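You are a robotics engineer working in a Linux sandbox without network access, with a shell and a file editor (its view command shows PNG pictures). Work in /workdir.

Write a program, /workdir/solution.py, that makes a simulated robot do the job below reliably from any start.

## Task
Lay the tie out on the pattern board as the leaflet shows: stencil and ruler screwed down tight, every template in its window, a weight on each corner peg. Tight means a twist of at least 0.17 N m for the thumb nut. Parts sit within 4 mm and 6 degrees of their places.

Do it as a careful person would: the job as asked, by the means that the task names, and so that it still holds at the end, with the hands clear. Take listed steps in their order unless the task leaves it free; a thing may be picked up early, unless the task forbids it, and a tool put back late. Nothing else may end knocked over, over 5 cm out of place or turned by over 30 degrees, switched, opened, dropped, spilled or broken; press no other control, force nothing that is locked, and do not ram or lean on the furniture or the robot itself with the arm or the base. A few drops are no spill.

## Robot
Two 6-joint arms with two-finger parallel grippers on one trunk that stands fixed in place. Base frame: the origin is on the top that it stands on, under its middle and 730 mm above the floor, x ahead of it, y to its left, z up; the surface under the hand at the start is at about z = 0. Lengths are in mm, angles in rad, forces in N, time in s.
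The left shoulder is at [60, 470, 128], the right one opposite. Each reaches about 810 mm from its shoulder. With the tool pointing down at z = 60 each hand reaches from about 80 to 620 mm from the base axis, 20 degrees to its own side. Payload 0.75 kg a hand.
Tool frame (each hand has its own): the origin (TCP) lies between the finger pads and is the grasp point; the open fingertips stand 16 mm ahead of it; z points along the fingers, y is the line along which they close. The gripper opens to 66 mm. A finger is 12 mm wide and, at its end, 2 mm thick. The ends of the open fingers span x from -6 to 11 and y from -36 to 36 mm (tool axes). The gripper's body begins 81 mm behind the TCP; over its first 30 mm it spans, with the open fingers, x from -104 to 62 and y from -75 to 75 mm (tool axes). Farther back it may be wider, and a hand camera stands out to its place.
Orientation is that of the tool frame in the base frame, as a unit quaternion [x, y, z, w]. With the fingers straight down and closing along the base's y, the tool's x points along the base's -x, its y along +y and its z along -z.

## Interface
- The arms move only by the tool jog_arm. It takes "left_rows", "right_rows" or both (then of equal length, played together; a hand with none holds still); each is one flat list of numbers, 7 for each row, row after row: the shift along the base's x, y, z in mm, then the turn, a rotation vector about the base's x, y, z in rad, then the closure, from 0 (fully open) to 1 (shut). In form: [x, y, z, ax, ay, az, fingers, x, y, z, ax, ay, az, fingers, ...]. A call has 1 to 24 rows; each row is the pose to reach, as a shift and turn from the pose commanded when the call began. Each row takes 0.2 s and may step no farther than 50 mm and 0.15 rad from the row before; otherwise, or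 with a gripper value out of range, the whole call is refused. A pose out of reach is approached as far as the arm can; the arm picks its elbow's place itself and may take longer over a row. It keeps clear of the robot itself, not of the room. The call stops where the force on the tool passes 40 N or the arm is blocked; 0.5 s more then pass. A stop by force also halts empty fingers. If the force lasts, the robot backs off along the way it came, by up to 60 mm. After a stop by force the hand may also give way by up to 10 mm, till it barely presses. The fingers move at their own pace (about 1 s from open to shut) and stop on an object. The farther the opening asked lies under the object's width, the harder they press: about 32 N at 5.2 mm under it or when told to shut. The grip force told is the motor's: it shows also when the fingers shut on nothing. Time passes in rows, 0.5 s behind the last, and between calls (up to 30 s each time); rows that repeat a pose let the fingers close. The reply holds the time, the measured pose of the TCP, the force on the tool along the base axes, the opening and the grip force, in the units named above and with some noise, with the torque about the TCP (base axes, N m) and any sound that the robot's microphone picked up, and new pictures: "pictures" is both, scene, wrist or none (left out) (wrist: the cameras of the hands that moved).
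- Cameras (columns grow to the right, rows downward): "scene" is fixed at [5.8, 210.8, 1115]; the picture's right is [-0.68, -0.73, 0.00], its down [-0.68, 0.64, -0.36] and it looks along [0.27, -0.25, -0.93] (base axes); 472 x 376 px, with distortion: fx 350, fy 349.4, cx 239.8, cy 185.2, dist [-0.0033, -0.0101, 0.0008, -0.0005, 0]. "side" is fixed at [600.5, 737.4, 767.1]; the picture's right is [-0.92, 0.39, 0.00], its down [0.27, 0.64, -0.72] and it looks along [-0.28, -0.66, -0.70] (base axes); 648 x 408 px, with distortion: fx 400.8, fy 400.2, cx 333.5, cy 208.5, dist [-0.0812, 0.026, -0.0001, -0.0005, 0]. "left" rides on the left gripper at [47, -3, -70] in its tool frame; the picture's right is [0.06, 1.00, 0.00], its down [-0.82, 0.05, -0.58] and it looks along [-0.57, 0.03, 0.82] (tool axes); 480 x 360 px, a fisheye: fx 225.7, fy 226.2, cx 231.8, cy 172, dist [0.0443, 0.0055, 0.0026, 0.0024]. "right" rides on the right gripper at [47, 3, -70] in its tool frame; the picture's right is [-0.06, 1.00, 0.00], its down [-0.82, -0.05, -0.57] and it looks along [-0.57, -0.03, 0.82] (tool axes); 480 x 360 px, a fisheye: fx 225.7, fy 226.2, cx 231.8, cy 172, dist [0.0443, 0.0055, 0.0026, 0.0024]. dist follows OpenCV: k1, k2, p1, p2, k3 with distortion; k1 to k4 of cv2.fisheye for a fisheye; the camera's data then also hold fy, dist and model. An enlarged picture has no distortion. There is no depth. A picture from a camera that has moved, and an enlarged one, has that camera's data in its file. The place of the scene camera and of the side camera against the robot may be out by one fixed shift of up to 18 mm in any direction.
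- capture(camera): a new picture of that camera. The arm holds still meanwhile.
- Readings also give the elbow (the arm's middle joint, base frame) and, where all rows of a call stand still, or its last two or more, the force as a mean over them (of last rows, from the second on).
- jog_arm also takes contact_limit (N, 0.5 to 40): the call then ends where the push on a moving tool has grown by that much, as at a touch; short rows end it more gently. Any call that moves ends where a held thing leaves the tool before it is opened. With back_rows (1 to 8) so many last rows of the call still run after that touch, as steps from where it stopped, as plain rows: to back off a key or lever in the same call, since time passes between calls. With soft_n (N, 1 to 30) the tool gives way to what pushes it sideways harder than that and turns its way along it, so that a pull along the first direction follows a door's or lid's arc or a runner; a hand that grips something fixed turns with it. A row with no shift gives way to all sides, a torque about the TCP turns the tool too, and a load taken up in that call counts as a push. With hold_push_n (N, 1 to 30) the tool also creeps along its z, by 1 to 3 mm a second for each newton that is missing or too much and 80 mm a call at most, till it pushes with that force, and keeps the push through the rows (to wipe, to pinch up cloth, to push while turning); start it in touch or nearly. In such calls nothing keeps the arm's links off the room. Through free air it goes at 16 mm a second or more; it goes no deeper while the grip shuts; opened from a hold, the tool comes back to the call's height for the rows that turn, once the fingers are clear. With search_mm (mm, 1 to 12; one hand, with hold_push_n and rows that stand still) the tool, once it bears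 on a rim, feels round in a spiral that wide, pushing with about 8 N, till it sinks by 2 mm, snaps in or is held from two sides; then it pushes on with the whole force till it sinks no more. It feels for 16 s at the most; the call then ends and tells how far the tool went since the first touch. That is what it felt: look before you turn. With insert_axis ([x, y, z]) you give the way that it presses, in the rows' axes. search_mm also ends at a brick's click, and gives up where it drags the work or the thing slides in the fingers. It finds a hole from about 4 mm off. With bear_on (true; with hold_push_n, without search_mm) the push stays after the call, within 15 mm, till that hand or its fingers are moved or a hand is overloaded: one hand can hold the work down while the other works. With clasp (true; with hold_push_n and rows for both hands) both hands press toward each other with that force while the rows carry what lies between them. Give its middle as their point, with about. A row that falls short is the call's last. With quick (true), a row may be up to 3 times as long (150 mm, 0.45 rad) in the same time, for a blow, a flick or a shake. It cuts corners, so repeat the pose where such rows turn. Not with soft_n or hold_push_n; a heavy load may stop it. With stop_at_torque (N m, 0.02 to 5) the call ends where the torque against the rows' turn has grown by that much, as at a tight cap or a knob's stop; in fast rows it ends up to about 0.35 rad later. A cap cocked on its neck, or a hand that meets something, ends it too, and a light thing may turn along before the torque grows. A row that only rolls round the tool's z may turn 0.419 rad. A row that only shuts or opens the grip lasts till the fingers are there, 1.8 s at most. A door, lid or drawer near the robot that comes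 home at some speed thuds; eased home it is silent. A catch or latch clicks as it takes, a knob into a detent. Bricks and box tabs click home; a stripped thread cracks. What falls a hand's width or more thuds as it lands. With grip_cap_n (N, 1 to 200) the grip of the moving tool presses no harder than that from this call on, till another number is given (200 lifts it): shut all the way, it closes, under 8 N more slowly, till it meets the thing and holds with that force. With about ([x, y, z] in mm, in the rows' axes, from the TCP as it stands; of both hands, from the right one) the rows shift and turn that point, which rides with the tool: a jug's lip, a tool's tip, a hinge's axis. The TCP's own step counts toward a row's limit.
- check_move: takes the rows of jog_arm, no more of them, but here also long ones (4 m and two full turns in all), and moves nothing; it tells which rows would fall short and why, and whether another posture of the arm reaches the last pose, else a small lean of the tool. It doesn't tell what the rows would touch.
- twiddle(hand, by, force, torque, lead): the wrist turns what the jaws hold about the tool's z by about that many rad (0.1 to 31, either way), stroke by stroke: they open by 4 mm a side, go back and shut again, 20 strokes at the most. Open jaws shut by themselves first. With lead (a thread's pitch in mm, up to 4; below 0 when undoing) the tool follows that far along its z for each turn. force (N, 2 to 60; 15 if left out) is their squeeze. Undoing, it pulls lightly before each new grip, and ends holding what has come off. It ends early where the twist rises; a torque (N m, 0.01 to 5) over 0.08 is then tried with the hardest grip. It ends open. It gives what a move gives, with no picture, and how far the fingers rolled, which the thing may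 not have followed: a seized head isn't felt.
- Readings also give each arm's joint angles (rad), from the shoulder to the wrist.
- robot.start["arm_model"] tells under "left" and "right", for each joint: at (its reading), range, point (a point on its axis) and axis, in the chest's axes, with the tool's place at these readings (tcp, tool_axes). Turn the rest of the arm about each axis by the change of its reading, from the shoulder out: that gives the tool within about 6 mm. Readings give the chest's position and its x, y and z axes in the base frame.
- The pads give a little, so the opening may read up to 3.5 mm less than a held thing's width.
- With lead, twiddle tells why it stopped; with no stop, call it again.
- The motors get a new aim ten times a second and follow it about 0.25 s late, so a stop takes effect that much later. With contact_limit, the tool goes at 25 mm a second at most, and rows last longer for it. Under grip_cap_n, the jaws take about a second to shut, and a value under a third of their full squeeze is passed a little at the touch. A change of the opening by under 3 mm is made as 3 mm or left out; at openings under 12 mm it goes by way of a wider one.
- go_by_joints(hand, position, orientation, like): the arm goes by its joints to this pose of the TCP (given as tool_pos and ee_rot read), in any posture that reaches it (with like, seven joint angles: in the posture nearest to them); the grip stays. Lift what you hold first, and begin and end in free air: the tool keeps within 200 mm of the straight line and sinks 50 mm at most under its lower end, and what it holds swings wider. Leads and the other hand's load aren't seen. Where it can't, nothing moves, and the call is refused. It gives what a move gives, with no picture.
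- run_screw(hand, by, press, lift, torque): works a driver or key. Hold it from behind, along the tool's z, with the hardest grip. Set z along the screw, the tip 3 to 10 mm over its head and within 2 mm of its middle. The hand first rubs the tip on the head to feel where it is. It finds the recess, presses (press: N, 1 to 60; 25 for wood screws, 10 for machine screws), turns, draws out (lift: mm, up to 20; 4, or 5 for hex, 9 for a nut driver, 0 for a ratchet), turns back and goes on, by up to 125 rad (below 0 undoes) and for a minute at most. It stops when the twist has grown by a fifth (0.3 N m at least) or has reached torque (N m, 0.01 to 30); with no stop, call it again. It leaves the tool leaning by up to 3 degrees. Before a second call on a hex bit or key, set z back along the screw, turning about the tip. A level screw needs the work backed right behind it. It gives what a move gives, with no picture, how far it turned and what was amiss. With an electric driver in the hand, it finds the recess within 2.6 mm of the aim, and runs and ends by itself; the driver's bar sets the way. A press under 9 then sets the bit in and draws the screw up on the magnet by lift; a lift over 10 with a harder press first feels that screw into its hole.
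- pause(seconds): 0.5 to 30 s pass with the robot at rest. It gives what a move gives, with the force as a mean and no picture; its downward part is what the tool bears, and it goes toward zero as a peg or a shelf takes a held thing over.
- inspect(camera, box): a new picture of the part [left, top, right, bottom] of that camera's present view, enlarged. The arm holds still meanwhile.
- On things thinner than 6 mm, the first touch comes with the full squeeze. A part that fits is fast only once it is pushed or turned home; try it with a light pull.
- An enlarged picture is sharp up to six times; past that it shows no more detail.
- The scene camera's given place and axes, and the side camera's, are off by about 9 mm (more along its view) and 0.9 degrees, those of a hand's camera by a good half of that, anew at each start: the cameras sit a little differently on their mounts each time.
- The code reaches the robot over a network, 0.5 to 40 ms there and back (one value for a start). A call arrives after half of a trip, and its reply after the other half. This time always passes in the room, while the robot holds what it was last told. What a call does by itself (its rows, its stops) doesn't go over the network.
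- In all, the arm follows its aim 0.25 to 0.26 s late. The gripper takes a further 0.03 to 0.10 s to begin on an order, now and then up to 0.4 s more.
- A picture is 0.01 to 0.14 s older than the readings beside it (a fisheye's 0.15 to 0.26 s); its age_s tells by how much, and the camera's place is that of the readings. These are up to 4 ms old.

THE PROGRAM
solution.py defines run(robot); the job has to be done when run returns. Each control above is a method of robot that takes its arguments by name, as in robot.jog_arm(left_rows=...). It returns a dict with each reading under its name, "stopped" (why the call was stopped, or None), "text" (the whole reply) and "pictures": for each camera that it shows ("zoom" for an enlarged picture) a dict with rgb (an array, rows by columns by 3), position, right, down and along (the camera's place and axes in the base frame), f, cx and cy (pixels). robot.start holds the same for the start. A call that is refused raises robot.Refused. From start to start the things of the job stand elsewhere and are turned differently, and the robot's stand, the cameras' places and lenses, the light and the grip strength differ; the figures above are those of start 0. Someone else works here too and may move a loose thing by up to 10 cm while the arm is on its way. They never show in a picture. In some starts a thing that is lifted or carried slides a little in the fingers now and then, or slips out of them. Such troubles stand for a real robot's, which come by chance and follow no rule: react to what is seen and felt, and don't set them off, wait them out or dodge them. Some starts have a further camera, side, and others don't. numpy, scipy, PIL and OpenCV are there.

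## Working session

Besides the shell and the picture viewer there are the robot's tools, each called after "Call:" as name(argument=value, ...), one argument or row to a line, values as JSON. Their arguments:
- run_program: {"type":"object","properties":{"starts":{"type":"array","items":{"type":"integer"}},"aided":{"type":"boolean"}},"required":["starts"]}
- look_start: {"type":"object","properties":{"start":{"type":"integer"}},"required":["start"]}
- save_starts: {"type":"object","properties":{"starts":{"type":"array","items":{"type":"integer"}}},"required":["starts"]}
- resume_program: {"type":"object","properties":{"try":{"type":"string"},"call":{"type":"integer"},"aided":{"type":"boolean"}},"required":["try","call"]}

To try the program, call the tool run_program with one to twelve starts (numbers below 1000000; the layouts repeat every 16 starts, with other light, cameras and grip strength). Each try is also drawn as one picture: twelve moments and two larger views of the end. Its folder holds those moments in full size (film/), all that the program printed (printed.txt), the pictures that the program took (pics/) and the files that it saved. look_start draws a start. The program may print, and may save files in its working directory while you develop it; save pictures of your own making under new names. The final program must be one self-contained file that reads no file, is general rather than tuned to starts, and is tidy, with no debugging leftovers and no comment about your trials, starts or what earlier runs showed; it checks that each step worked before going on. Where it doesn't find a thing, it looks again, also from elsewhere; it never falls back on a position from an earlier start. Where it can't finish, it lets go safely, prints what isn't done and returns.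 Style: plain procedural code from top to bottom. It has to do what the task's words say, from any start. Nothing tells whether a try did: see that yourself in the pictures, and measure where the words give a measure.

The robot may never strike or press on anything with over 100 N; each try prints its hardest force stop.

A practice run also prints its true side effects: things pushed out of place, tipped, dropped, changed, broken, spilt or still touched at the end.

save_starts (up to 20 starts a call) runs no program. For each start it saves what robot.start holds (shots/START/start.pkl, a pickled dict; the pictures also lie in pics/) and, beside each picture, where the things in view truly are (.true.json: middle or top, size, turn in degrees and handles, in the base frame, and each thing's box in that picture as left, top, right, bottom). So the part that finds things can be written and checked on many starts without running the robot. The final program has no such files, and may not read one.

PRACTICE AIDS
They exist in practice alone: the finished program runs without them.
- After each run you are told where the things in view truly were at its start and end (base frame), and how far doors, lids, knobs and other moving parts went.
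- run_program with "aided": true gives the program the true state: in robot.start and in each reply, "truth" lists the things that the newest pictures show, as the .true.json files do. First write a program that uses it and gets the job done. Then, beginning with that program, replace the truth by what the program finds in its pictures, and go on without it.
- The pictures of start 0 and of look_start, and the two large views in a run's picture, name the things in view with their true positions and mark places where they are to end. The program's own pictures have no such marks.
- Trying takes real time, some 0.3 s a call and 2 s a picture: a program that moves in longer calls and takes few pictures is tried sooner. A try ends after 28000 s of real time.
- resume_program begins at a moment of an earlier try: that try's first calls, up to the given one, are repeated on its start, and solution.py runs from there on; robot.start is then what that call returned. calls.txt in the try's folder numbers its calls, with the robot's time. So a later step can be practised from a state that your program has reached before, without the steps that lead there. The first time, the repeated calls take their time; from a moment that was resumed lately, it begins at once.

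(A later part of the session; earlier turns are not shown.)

View /workdir/runs/025_start1/film.png

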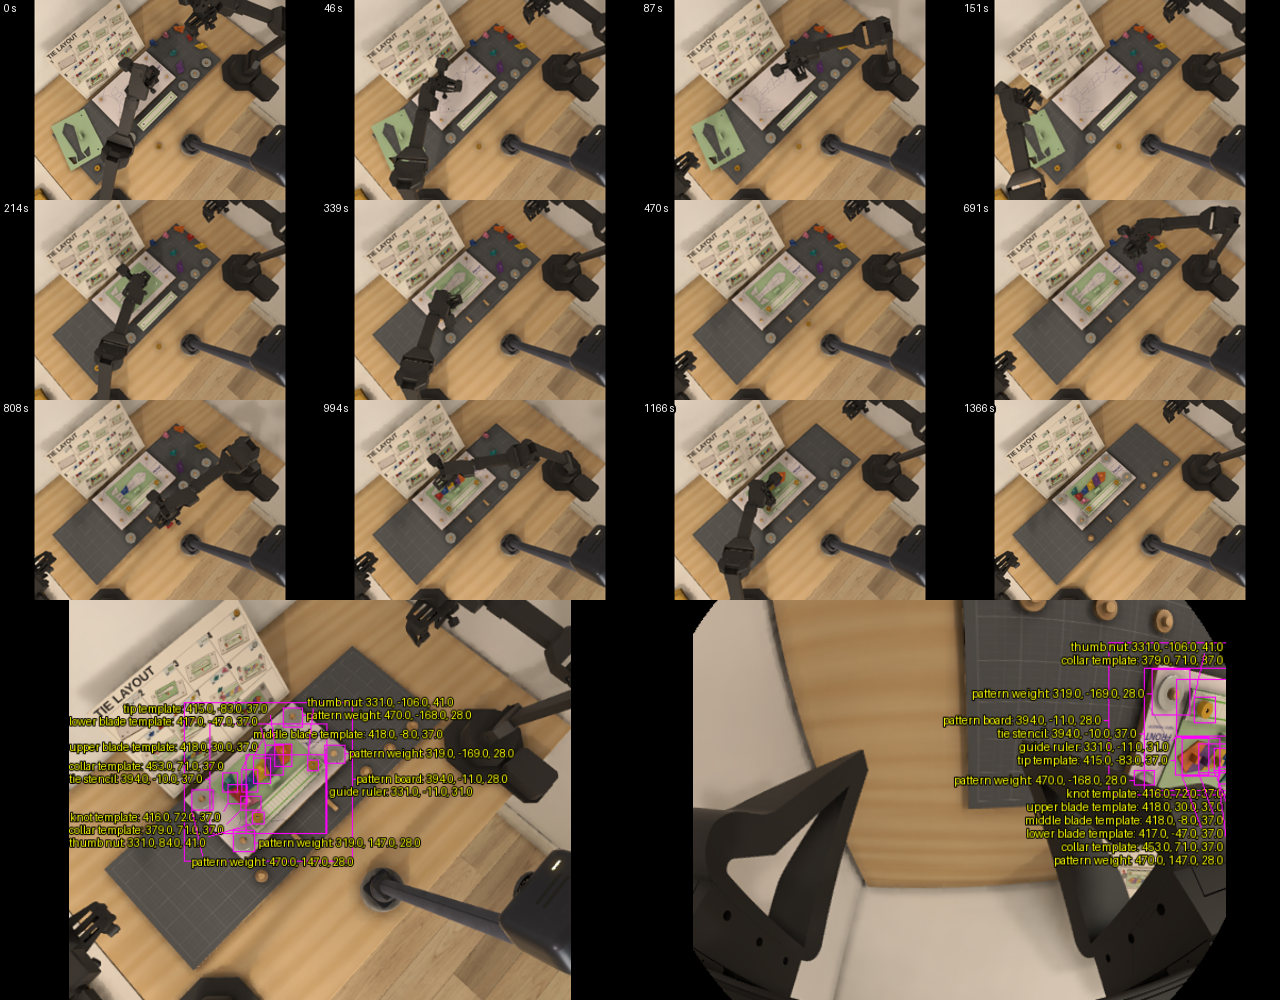

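```bash
cd /workdir; ls dev; wc -l dev/p*.py dev/z_log.py; cat dev/b.sh; cat dev/p1_vision.py
```

```text
b.sh
c1.py
dv.py
e1.py
e10.py
e11.py
e12.py
e13.py
e14.py
e2.py
e3.py
e4.py
e5.py
e6.py
e7.py
e8.py
e9.py
ed.py
eng0.py
f1.py
g1.py
g2.pkl
g2.py
g3.py
g4.py
g5.py
g6.py
g7.py
holds.pkl
k1.py
k2.py
kin.pkl
mk.sh
mont.py
mounts.pkl
old2_p4.py
old3_p1.py
old3_p3.py
old3_p4.py
old3_p5.py
old4_p1_vision.py
old4_p2_arm.py
old4_p3_find.py
old4_p4_handle.py
old4_p5_fit.py
old4_p6_run.py
old_p1.py
old_p2.py
old_p4.py
old_p5.py
p1_vision.py
p2_arm.py
p3_find.py
p4_handle.py
p5_fit.py
p6_run.py
rp.py
s1.py
s2.py
s3.py
s4.py
st.py
t0.py
t30.py
t31.py
t32.py
t33.py
t34.py
t35.py
t36.py
t40.py
t41.py
t42.py
t43.py
t44.py
t45.py
t46.py
t47.py
t48.py
t49.py
t50.py
t51.py
t52.py
t53.py
t54.py
t55.py
t56.py
t57.py
t58.py
t59.py
t60.py
t61.py
t62.py
t63.py
t64.py
t65.py
t66.py
t67.py
t68.py
x_lib.py
z_log.py
  555 dev/p1_vision.py
  300 dev/p2_arm.py
  151 dev/p3_find.py
  340 dev/p4_handle.py
  271 dev/p5_fit.py
   52 dev/p6_run.py
   57 dev/z_log.py
 1726 total
#!/bin/sh
cd /workdir && dev/mk.sh dev/p1_vision.py dev/p2_arm.py dev/p3_find.py dev/p4_handle.py dev/p5_fit.py "$@"
"""Lays the tie out on the pattern board in the leaflet's order.

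Every part is found by fitting its edges in the pictures. The board also serves to calibrate the arms, and each part
is brought to its place by what the hand's camera sees. Lengths are in mm, poses are 4 x 4 matrices.
"""
from contextlib import suppress
from itertools import product
from types import SimpleNamespace

import cv2
import numpy as np
from numpy.linalg import inv, norm
from scipy.spatial import ConvexHull
from scipy.spatial.transform import Rotation

# ---------------------------------------------------------------- geometry

EX, EY, EZ = np.eye(3)


def unit(v):
    v = np.asarray(v, float)
    return v / (norm(v, axis=-1, keepdims=True) + 1e-12)


def turn(vector):
    return Rotation.from_rotvec(vector).as_matrix()


def turn_of(matrix):
    return Rotation.from_matrix(matrix[:3, :3]).as_rotvec()


def squared(axes):
    u, _, v = np.linalg.svd(np.array(axes, float).T)
    return u @ v


def frame(place=(0, 0, 0), axes=np.eye(3)):
    pose = np.eye(4)
    pose[:3, :3], pose[:3, 3] = axes, place
    return pose


def flat(x, y, z, yaw=0.0):
    return frame((x, y, z), turn(EZ * yaw))


def carried(pose, points):
    return np.asarray(points, float) @ pose[:3, :3].T + pose[:3, 3]


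def yaw_of(pose):
    return np.arctan2(pose[1, 0] - pose[0, 1], pose[0, 0] + pose[1, 1])


def tilt_of(pose):
    return np.arccos(np.clip(pose[2, 2], -1, 1))


def wrapped(angle):
    return (angle + np.pi) % (2 * np.pi) - np.pi


def screw(twist):
    """The motion of a twist (shift, turn), or of many."""
    v, w = twist[..., :3], twist[..., 3:]
    a = norm(w, axis=-1, keepdims=True) + 1e-5
    wv = np.cross(w, v)
    pose = np.zeros(twist.shape[:-1] + (4, 4))
    pose[..., :3, :3] = turn(w)
    pose[..., :3, 3] = v + (1 - np.cos(a)) / a ** 2 * wv + (a - np.sin(a)) / a ** 3 * np.cross(w, wv)
    pose[..., 3, 3] = 1
    return pose


def twist_of(pose):
    w, p = turn_of(pose), pose[:3, 3]
    a = norm(w) + 1e-4
    wp = np.cross(w, p)
    return np.r_[p - wp / 2 + (1 - a / 2 / np.tan(a / 2)) / a ** 2 * np.cross(w, wp), w]


def adjoint(pose):
    """Takes twists from the axes of a pose into those in which the pose is given."""
    axes = pose[:3, :3]
    return np.block([[axes, np.cross(pose[:3, 3], axes.T).T], [np.zeros((3, 3)), axes]])


def doubt(pose, shift, degrees):
    """The covariance of a pose that may be off by so much along and about its own axes."""
    root = adjoint(pose) * np.r_[np.ones(3) * shift, np.ones(3) * np.radians(degrees)]
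    return root @ root.T


def clipped(polygon, normal, level):
    kept = []
    for a, b in zip(polygon, np.roll(polygon, -1, 0)):
        s, t = a @ normal - level, b @ normal - level
        if s <= 0:
            kept.append(a)
        if s * t < 0:
            kept.append(a + (b - a) * s / (s - t))
    return np.array(kept)


def outward(polygon):
    """The side normals of an anticlockwise polygon."""
    sides = np.roll(polygon, -1, 0) - polygon
    return unit(np.c_[sides[:, 1], -sides[:, 0]])


def inset(polygon, gap):
    normals = outward(polygon)
    levels = (normals * polygon).sum(1) - gap
    return np.array([np.linalg.solve(normals[[i - 1, i]], levels[[i - 1, i]]) for i in range(len(polygon))])


def centroid(polygon):
    following = np.roll(polygon, -1, 0)
    areas = polygon[:, 0] * following[:, 1] - polygon[:, 1] * following[:, 0]
    return (polygon + following).T @ areas / 3 / areas.sum()


def rectangle(half_x, half_y, x=0.0, y=0.0):
    return np.array([(1, 1), (-1, 1), (-1, -1), (1, -1)]) * [half_x, half_y] + [x, y]


def circle(radius, x=0.0, y=0.0, sides=28):
    angles = np.arange(sides) * 2 * np.pi / sides
    return np.c_[x + radius * np.cos(angles), y + radius * np.sin(angles)]


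def raised(polygon, *heights):
    return np.vstack([np.c_[polygon, np.full(len(polygon), z)] for z in heights])


# ---------------------------------------------------------------- shapes: edge samples and the bodies that hide them

SHARP, SMOOTH, PRINTED = range(3)
SAMPLE_KEYS = ('point', 'along', 'face', 'other', 'radius', 'kind', 'tint', 'body')


def edge(a, b, face, other, tint, spacing, kind=SHARP, radius=0.0, body=-1):
    """Samples on the edge from a to b between two faces. A rounded edge is kept as the axis of its rounding."""
    a, b, face, other = (np.array(v, float) for v in (a, b, face, other))
    length = norm(b - a)
    count = max(1, int(round(length / spacing)))
    margin = min(0.45, (0.6 + 1.2 * radius) / length)
    steps = margin + (1 - 2 * margin) * (np.arange(count) + 0.5) / count
    points = a + steps[:, None] * (b - a) - radius * (face + other) / (1 + max(face @ other, -0.7))
    values = (unit(b - a), face, other, radius, kind, tint, body)
    shape = {key: np.array([value] * count) for key, value in zip(SAMPLE_KEYS[1:], values)}
    return dict(shape, point=points, hulls=[], plates=[])


def joined(*shapes):
    whole = {key: np.concatenate([shape[key] for shape in shapes]) for key in SAMPLE_KEYS}
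    firsts = np.cumsum([0] + [len(shape['hulls']) for shape in shapes])
    whole['body'] = np.concatenate([np.where(s['body'] < 0, -1, s['body'] + n) for s, n in zip(shapes, firsts)])
    whole['hulls'] = [hull for shape in shapes for hull in shape['hulls']]
    whole['plates'] = [plate for shape in shapes for plate in shape['plates']]
    return whole


def placed(shape, pose):
    moved = dict(shape, point=carried(pose, shape['point']))
    for key in ('along', 'face', 'other'):
        moved[key] = shape[key] @ pose[:3, :3].T
    back = inv(pose)
    moved['hulls'] = [planes @ back for planes in shape['hulls']]
    moved['plates'] = [(into @ back, mask, thickness) for into, mask, thickness in shape['plates']]
    return moved


def only(shape, keep):
    return dict(shape, **{key: shape[key][keep] for key in SAMPLE_KEYS})


def blind(shape):
    """The shape as a thing that hides others but isn't looked for."""
    return only(shape, slice(0))


def solid(corners, tint, spacing, radius=0.0):
    hull = ConvexHull(corners)
    edges = []
    for i, triangle in enumerate(hull.simplices):
        for k, j in enumerate(hull.neighbors[i]):
            face, other = hull.equations[i, :3], hull.equations[j, :3]
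            if j > i and face @ other < 0.9999:
                a, b = corners[np.delete(triangle, k)]
                edges.append(edge(a, b, face, other, tint, spacing, SMOOTH if face @ other > 0.6 else SHARP, radius, 0))
    return dict(joined(*edges), hulls=[np.unique(hull.equations.round(5), axis=0)])


def plate(rim, holes, thickness, tint, spacing):
    """A plate with holes whose underside lies at z = 0."""
    edges = []
    mask = np.zeros((1200, 1200), np.uint8)
    for polygon, sign in [(rim, 1)] + [(hole, -1) for hole in holes]:
        cv2.fillPoly(mask, [np.round((polygon * 4 + 600) * 16).astype(np.int32)], int(sign > 0), shift=4)
        for a, b, normal in zip(polygon, np.roll(polygon, -1, 0), outward(polygon) * sign):
            step = spacing if sign > 0 else spacing / 2
            edges.append(edge([*a, thickness], [*b, thickness], EZ, [*normal, 0], tint, step))
            edges.append(edge([*a, 0], [*b, 0], -EZ, [*normal, 0], tint, step))
    return dict(joined(*edges), plates=[(np.eye(4), cv2.erode(mask, np.ones((3, 3))), thickness)])


def printed(points, z, tint, spacing, closed=True):
    pairs = list(zip(points, np.roll(points, -1, 0)))[:None if closed else -1]
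    return joined(*[edge([*a, z], [*b, z], EZ, EZ, tint, spacing, PRINTED) for a, b in pairs])


def crossed(shape, eye, ends, own=None):
    """Which of the sight lines from the eye to these points pass through the shape."""
    hit = np.zeros(len(ends), bool)
    for number, planes in enumerate(shape['hulls']):
        start, slope = planes[:, :3] @ eye + planes[:, 3], (ends - eye) @ planes[:, :3].T
        with np.errstate(divide='ignore', invalid='ignore'):
            cut = -start / slope
        enters, leaves = np.where(slope < 0, cut, 0).max(1), np.where(slope >= 0, cut, 0.999).min(1)
        hit |= (enters < np.minimum(leaves, 0.999)) & (True if own is None else own != number)
    for into, mask, thickness in shape['plates']:
        start, slope = carried(into, eye), (ends - eye) @ into[:3, :3].T
        for z in (0, thickness):
            cut = (z - start[2]) / (slope[:, 2] + 1e-9)
            cell = np.clip(np.round((start[:2] + cut[:, None] * slope[:, :2]) * 4 + 600), 0, 1199).astype(int)
            hit |= (cut > 0) & (cut < 0.999) & (mask[cell[:, 1], cell[:, 0]] > 0)
    return hit


# ---------------------------------------------------------------- the parts

MAT_TOP, BOARD_TOP, STENCIL_THICK, RULER_THICK = 9.0, 24.8, 4.0, 5.0
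STUD_HIGH, PEG_HIGH, NUT_HIGH, NUT_SEAT, WEIGHT_THICK, HANDLE_TOP = 21.2, 13.2, 15.0, 9.0, 5.0, 24.0
STUDS = [(-63.0, 95.0), (-63.0, -95.0)]
PEGS = [(75.0, 158.0), (75.0, -158.0), (-75.0, 158.0), (-75.0, -158.0)]
TIE_AXIS = np.array([22.0, 0.0])
TIE = np.array([(21, 100), (-21, 100), (-12, 64), (-31, -66), (0, -103), (31, -66), (12, 64)], float)
COLLAR = np.array([(27, 103), (19.5, 72), (54, 58), (43, 100)])
CUT = np.array([0.45, 1.0])
STENCIL_HANDLE = (-21.0, 0.0)
NUT_HEAD, NUT_COLLAR = raised(circle(12.43), 5, NUT_HIGH), raised(circle(7), 0, 5)
PAD_X, TIP = 3.1, 17.8


def blade(upper, lower):
    return clipped(clipped(TIE[2:], CUT, upper), -CUT, -lower)


WINDOWS = {name: polygon + TIE_AXIS for name, polygon in {
    'red': TIE[[0, 1, 2, 6]], 'blue': blade(200, 24), 'yellow': blade(24, -15), 'purple': blade(-15, -54),
    'orange': blade(-54, -200), 'teal': COLLAR, 'pink': (COLLAR * [-1, 1])[::-1]}.items()}
OPENINGS = [TIE + TIE_AXIS, WINDOWS['teal'], WINDOWS['pink']]


def template_shape(colour):
    window = WINDOWS[colour]
    return joined(solid(raised(inset(window, 0.52) - centroid(window), 0, 8), colour, 1.5, 0.8),
                  solid(raised(rectangle(6.95, 4.95), 4, HANDLE_TOP), colour, 0.8, 1.0))


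def board_shape():
    slab = solid(raised(rectangle(110, 190), -15, 0), 'pale', 5.0, 0.5)
    pegs = [solid(np.vstack([raised(circle(8, *at), 0, PEG_HIGH - 3), raised(circle(5.6, *at), PEG_HIGH)]), 'wood', 3.0)
            for at in PEGS]
    studs = [blind(solid(raised(circle(3.3, *at, sides=8), 0, STUD_HIGH), 'steel', 9.0)) for at in STUDS]
    cuts = [WINDOWS['red'][2:], WINDOWS['yellow'][[0, -1]], WINDOWS['purple'][[0, -1]], WINDOWS['orange'][[0, -1]],
            np.array([(0, 100), (0, -188)]) + TIE_AXIS]
    lines = [printed(polygon, 0, 'ink', 4.0) for polygon in OPENINGS] + [printed(c, 0, 'ink', 4.0, False) for c in cuts]
    return joined(only(slab, slab['point'][:, 2] > -1), *pegs, *studs, *lines)


def stencil_shape():
    holes = [circle(3.4, *at, sides=12) for at in STUDS]
    handle = solid(raised(rectangle(6, 16, *STENCIL_HANDLE), 2, HANDLE_TOP), 'green', 9.0, 1.0)
    return joined(plate(rectangle(88, 120), OPENINGS + holes, STENCIL_THICK, 'green', 5.0), blind(handle))


def ruler_shape():
    holes = [circle(3.4, 0, y, sides=12) for _, y in STUDS]
    stripe = plate(rectangle(15, 113), [rectangle(12, 110)], 0.02, 'stripe', 4.0)
    return joined(plate(rectangle(22.5, 120), holes, RULER_THICK, 'pale', 5.0), placed(stripe, frame(EZ * RULER_THICK)))


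def nut_shape():
    bore = plate(circle(12.3), [circle(3.25, sides=12)], NUT_HIGH, 'brass', 2.0)
    bore = only(dict(bore, plates=[]), norm(bore['point'][:, :2], axis=1) < 5)
    return joined(solid(NUT_HEAD, 'brass', 1.5), solid(NUT_COLLAR, 'brass', 1.5), bore)


def finger_shape(opening):
    """The outlines of both fingers in the tool frame, and their bodies with a little to spare."""
    pieces = []
    for side in (-1, 1):
        def at(*points):
            return (np.array(points, float) + [PAD_X, opening / 2, 0]) * [1, side, 1] + EZ * (TIP - 16)
        near, far, far_end, outer, outer_end = at((4.9, 0, 16), (-4.9, 0, 16), (-27.2, 6.2, -45), (4.9, 1.8, 16), (14.2, 22, -30))
        pieces.append(edge(near, far, -side * EY, EZ, 'dark', 1.0))
        pieces.append(edge(far, far_end, -side * EY, -EX + 0.37 * EZ, 'dark', 2.0))
        pieces.append(edge(outer, outer_end, EX + 0.2 * EZ, side * EY + 0.44 * EZ, 'dark', 1.5))
        blade_ = at((5.6, -0.7, 16.6), (-5.6, -0.7, 16.6), (5.6, 2.6, 16.6), (-5.6, 2.6, 16.6),
                    (-34, 7, -62), (22, 7, -62), (22, 37, -62), (-34, 37, -62))
        root = at(*[(x, y, z) for x, z in ((13, -36), (21, -43), (25, -55), (22, -80), (-20, -80)) for y in (6, 45)])
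        pieces += [blind(solid(blade_, 'dark', 50.0)), blind(solid(root, 'dark', 50.0))]
    return joined(*pieces)


SHAPES = {colour: template_shape(colour) for colour in WINDOWS}
SHAPES.update(board=board_shape(), stencil=stencil_shape(), ruler=ruler_shape(), nut=nut_shape(),
              weight=plate(circle(24.8), [circle(9, sides=16)], WEIGHT_THICK, 'steel', 2.5))
SHAPES['fallen nut'] = SHAPES['nut']
SHAPES['nut'] = only(SHAPES['nut'], SHAPES['nut']['point'][:, 2] > NUT_HIGH - 0.1)

# ---------------------------------------------------------------- pictures

# Hue, its tolerance, and the least and greatest strength, in the plane of log(red / green) and log(blue / green).
TINTS = {'blue': (123, 24, 0.27, 9), 'purple': (58, 17, 0.3, 9), 'pink': (25, 15, 0.24, 9), 'red': (-4, 15, 0.5, 9),
         'orange': (-47, 15, 0.56, 9), 'yellow': (-80, 13, 0.58, 9), 'brass': (-75, 16, 0.62, 9),
         'teal': (177, 28, 0.28, 9), 'green': (-128, 30, 0.125, 0.7), 'stripe': (-115, 25, 0.3, 9),
         'wood': (-58, 22, 0.2, 1.0)}
NO_FIT = {'told': np.zeros((6, 6)), 'share': 0.0, 'count': 0, 'merit': 0.0}


def ramp(value, middle, width):
    return np.clip(0.5 + (value - middle) / width, 0, 1)


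def likeness(rgb, tint):
    """How well white-balanced colours agree with a tint, from 0 to 1."""
    level = rgb.mean(-1)
    if tint == 'dark':
        return 1 - ramp(level, 85, 70)
    logs = np.log(np.maximum(rgb, 0) + 8)
    a, b = logs[..., 0] - logs[..., 1], logs[..., 2] - logs[..., 1]
    strength = np.hypot(a, b)
    if tint in ('pale', 'steel', 'ink'):
        return (1 - ramp(strength, 0.19, 0.1)) * ramp(level, 105 if tint == 'pale' else 75, 70)
    hue, tolerance, least, most = TINTS[tint]
    off = np.abs(wrapped(np.arctan2(b, a) - np.radians(hue)))
    return ((1 - ramp(np.degrees(off), tolerance, 0.6 * tolerance)) * ramp(strength, least, 0.5 * least)
            * (1 - ramp(strength, most, 0.3 * most)) * ramp(level, 14, 12))


def white_of(rgb):
    """The colour cast of a picture, from its bright and nearly neutral pixels."""
    logs = np.log(cv2.blur(rgb, (3, 3))[::3, ::3].reshape(-1, 3) + 8.0)
    cast = (logs - logs[:, 1:2])[(logs[:, 1] > 4.8) & (logs.max(1) < 5.52)]
    cast = cast[np.abs(cast - [0.08, 0, -0.06]).max(1) < 0.16]
    return np.exp(np.median(cast, 0) if len(cast) > 50 else [0.08, 0, -0.06]).astype(np.float32)


def read_pose(picture):
    return frame(picture['position'], squared([picture['right'], picture['down'], picture['along']]))


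def prepared(picture, white, blockers=()):
    """A picture ready for fitting. The blockers are shapes in the camera's axes that may hide what is looked for."""
    image = cv2.GaussianBlur(picture['rgb'].astype(np.float32) / white, (0, 0), 0.7)
    return dict(picture, image=image, blockers=list(blockers), maps={})


def project(view, points):
    x, y, z = points[..., 0], points[..., 1], points[..., 2]
    if view.get('model') == 'fisheye':
        k, r = view['dist'], np.hypot(x, y) + 1e-9
        angle = np.arctan2(r, z)
        square = np.minimum(angle ** 2, 2.5)
        scale = angle * (1 + square * (k[0] + square * (k[1] + square * (k[2] + square * k[3])))) / r
    else:
        scale = 1 / np.maximum(z, 1e-3)
        if view.get('model') == 'radial':
            square = np.minimum((x * x + y * y) * scale ** 2, 2.0)
            scale = scale * (1 + square * (view['dist'][0] + square * view['dist'][1]))
    return np.stack([view['f'] * x * scale + view['cx'], view.get('fy', view['f']) * y * scale + view['cy']], -1)


def sight(view, pixels):
    """The directions in which pixels look, in the camera's axes."""
    wanted = (np.asarray(pixels, float) - [view['cx'], view['cy']]) / view['f']
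    guess = wanted.copy()
    for _ in range(8):
        r = norm(guess, axis=-1, keepdims=True) + 1e-9
        angle = r if view.get('model') == 'fisheye' else np.arctan(r)
        rays = np.concatenate([np.sin(angle) * guess / r, np.cos(angle)], -1)
        guess = guess + 0.85 * (wanted - (project(view, rays) - [view['cx'], view['cy']]) / view['f'])
    return rays


def inside(view, pixels, margin=5):
    rows, columns = view['image'].shape[:2]
    x, y = pixels[..., 0], pixels[..., 1]
    within = (x > margin) & (x < columns - 1 - margin) & (y > margin) & (y < rows - 1 - margin)
    if view.get('model') == 'fisheye':
        within &= np.hypot(x - view['cx'], y - view['cy']) < 1.08 * view['f'] - margin
    return within


def sampled(image, pixels):
    pixels = np.clip(pixels, -9, 4000).astype(np.float32)
    return cv2.remap(image, pixels[..., 0], pixels[..., 1], cv2.INTER_LINEAR)


def outline(view, shape, pose, most=700):
    """The edge samples that the camera can see of a shape at this pose (in the camera's axes)."""
    eye = inv(pose)[:3, 3]
    back = unit(eye - shape['point'])
    front, other = (shape['face'] * back).sum(1), (shape['other'] * back).sum(1)
    rim = (front > 0) != (other > 0)
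    slant = np.where(rim, np.maximum(front, other), np.minimum(front, other))
    glossy = np.isin(shape['tint'], ['brass', *WINDOWS])
    keep = rim | (shape['kind'] != SMOOTH) & (slant > np.where(glossy, 0, 0.17))
    keep &= inside(view, project(view, carried(pose, shape['point'])))
    part, back, rim, mirror = only(shape, keep), back[keep], rim[keep], (glossy * (1 - ramp(slant, 0.5, 0.3)))[keep]
    between = unit(part['face'] + part['other'])
    across = unit(np.cross(part['along'], back))
    across *= np.where((across * between).sum(1, keepdims=True) < 0, -1, 1)
    points = part['point'] + part['radius'][:, None] * np.where(rim[:, None], across, between)
    seen = carried(pose, points)
    free = ~crossed(shape, eye, points + 0.3 * back, part['body'])
    for blocker in view['blockers']:
        free &= ~crossed(blocker, np.zeros(3), seen * 0.995)
    chosen = np.flatnonzero(free)
    chosen = chosen[np.linspace(0, len(chosen) - 1, min(most, len(chosen))).astype(int)]
    seen, pixels = seen[chosen], project(view, seen[chosen])
    tangent = unit(project(view, seen + 0.05 * part['along'][chosen] @ pose[:3, :3].T) - pixels)
    normal = np.c_[tangent[:, 1], -tangent[:, 0]]
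    beside = project(view, seen + 0.05 * across[chosen] @ pose[:3, :3].T) - pixels
    normal *= np.where((normal * beside).sum(1, keepdims=True) < 0, -1, 1)
    return {'point': seen, 'pixel': pixels, 'normal': normal, 'tint': part['tint'][chosen], 'rim': rim[chosen],
            'mirror': mirror[chosen],
            'printed': part['kind'][chosen] == PRINTED, 'handle': (part['body'][chosen] == 1) & np.isin(part['tint'][chosen], list(WINDOWS))}


def edge_candidates(view, line, reach):
    """For each sample, the places along its normal where the picture has an edge, and how well each suits it."""
    steps = np.arange(-reach - 4, reach + 4.1, 1.0)
    tangent = np.c_[-line['normal'][:, 1], line['normal'][:, 0]]
    track = line['pixel'][:, None] + steps[:, None] * line['normal'][:, None]
    rgb = sum(sampled(view['image'], track + shift * tangent[:, None]) for shift in (-1.2, 0, 1.2)) / 3
    level = rgb[..., :2].mean(-1)

    def at(values, shift):
        return values[:, 3 + shift:values.shape[1] - 3 + shift]

    ridge = (at(level, -2) + at(level, 2)) / 2 - at(level, 0)
    power = np.where(line['printed'][:, None], ridge, norm(at(rgb, 1) - at(rgb, -1), axis=-1))
    suits = np.zeros_like(power)
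    for tint in np.unique(line['tint']):
        rows = line['tint'] == tint
        like, tone = likeness(rgb[rows], tint), level[rows]
        within, beyond = np.maximum(at(like, -2), at(like, -3)), np.minimum(at(like, 2), at(like, 3))
        lighter = ramp(at(tone, -2) - at(tone, 2), 0, 8)
        if tint == 'ink':
            fit = np.minimum(at(like, -3), at(like, 3)) * ramp(np.minimum(at(tone, -3), at(tone, 3)) - at(tone, 0), 2, 3)
        elif tint == 'dark':
            fit = within * (1 - lighter)
        elif tint == 'pale':
            fit = within * (0.3 + 0.7 * lighter)
        elif tint == 'steel':
            fit = np.maximum(within, beyond)
        elif tint == 'brass':
            fit = np.maximum(within, beyond) - 0.5 * np.minimum(within, beyond)
        else:
            mirror = line['mirror'][rows, None]
            fit = np.where(line['rim'][rows, None], (within + 0.6 * mirror * (1 - within)) * (1 - 0.85 * beyond),
                           within * (0.4 * beyond + 0.8 * mirror * (1 - beyond)))
        suits[rows] = fit
    left, middle, right = power[:, :-2], power[:, 1:-1], power[:, 2:]
    peak = (middle > left) & (middle >= right) & (middle > 2)
    offsets = steps[4:-4] + np.clip(0.5 * (left - right) / np.minimum(left - 2 * middle + right, -1e-6), -1, 1)
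    enough = np.where(line['printed'][:, None], 5.0, 16.0)
    return offsets, peak * suits[:, 1:-1] * middle ** 2 / (middle ** 2 + enough ** 2) * inside(view, track[:, 4:-4], 3)


def fit(view, shape, pose, spread, reach=8, start=None):
    """Fits a shape to a picture, from an expected pose in the camera's axes and its covariance.

    Gives the pose, what the picture tells of it (an information matrix), the share of the outline that is matched,
    and the number of matched samples.
    """
    expected, firmness = pose, inv(spread)
    pose = pose if start is None else start
    result = dict(NO_FIT, pose=pose)
    for span in [r for r in (40, 24, 14, 8) if r < reach * 0.8] * (reach > 8) + [5, 4][reach < 6:] + [3]:
        span = reach if result['count'] == 0 else span
        line = outline(view, shape, pose)
        if len(line['point']) < 8:
            return dict(NO_FIT, pose=pose)
        offsets, merit = edge_candidates(view, line, span)
        slope = np.stack([((project(view, line['point'] + 0.02 * e) - line['pixel']) * line['normal']).sum(1) / 0.02
                          for e in np.eye(3)], -1)
        slope = np.c_[slope, np.cross(line['point'], slope)]
        strayed, step, rows = twist_of(pose @ inv(expected)), np.zeros(6), np.arange(len(slope))
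        grain = max(1.0, 0.2 * view['f'] / norm(line['point'], axis=1).mean())
        worth = min(1.0, 60 / len(rows)) / (0.5 * grain) ** 2
        for width in np.geomspace(max(span * 0.6, grain), max(span * 0.15, 0.7 * grain), 6):
            pull = merit * np.exp(-0.5 * ((offsets - (slope @ step)[:, None]) / width) ** 2)
            best = pull.argmax(1)
            weight = pull[rows, best]
            told = worth * (slope.T * weight) @ slope
            step = np.linalg.solve(told + firmness, worth * slope.T @ (weight * offsets[rows, best]) - firmness @ strayed)
        pose = screw(step) @ pose
        matched = (merit * (np.abs(offsets - (slope @ step)[:, None]) < 1.5 * grain)).max(1) > 0.3
        telling = (line['rim'] | line['printed'] | np.isin(line['tint'], ('brass', 'steel'))) & ~line['handle']
        result = {'pose': pose, 'told': told, 'count': max(1, int(matched.sum())),
                  'share': matched[telling].sum() / max(8, telling.sum()), 'merit': weight.mean()}
    return result


def tint_map(view, tint, blur):
    """Slopes of a picture's likeness to a tint; for ink, the closeness of a thin dark line."""
    if (tint, 0) not in view['maps']:
        like = likeness(view['image'], tint)
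        if tint == 'ink':
            level = view['image'][..., :2].mean(-1)
            dip = cv2.morphologyEx(level, cv2.MORPH_BLACKHAT, np.ones((5, 5)))
            like = ramp(dip, 12, 14) * cv2.erode(cv2.dilate(like, np.ones((5, 5))), np.ones((9, 9)))
        view['maps'][tint, 0] = like.astype(np.float32)
    if blur and (tint, blur) not in view['maps']:
        soft = cv2.GaussianBlur(view['maps'][tint, 0], (0, 0), blur) * blur
        view['maps'][tint, blur] = soft if tint == 'ink' else np.dstack(np.gradient(soft)[::-1]) * 2.5
    return view['maps'][tint, blur]


def agreement(view, line, motions, blur):
    """How well an outline lies on the picture's edges after each of many motions."""
    pixels = project(view, line['point'] @ motions[:, :3, :3].transpose(0, 2, 1) + motions[:, None, :3, 3])
    total = np.zeros(len(motions))
    for tint in np.unique(line['tint']):
        rows = (line['tint'] == tint) & (line['rim'] | (tint == 'ink'))
        if rows.any():
            values = sampled(tint_map(view, tint, blur), pixels[:, rows])
            total += (np.minimum(values, 0.6) if tint == 'ink' else -(values * line['normal'][rows]).sum(-1)).sum(1)
    return total


def search(view, shape, pose, spread, tries=3):
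    """Like fit, for a pose that may be far off: tries many poses and narrows them down before fitting."""
    random = np.random.default_rng(0)
    line = outline(view, shape, pose, 160)
    if len(line['point']) < 8:
        return dict(NO_FIT, pose=pose)
    root = np.linalg.cholesky(spread + 1e-12 * np.eye(6))
    kept = np.zeros((1, 6))
    for count, scale, blur in ((6000, 1.2, 7), (2500, 0.35, 4), (2000, 0.15, 2)):
        trial = kept[random.integers(len(kept), size=count)] + scale * random.normal(size=(count, 6))
        motions = screw(trial @ root.T)
        score = agreement(view, line, motions, blur) - 0.002 * len(line['point']) * (trial ** 2).sum(1)
        order = np.argsort(-score)[:40]
        kept = trial[order]
    fits = [fit(view, shape, pose, spread, 8, motions[i] @ pose) for i in order[[0, 4, 15, 30][:tries]]]
    return max(fits, key=lambda found: found['share'] * np.sqrt(found['count']))
```

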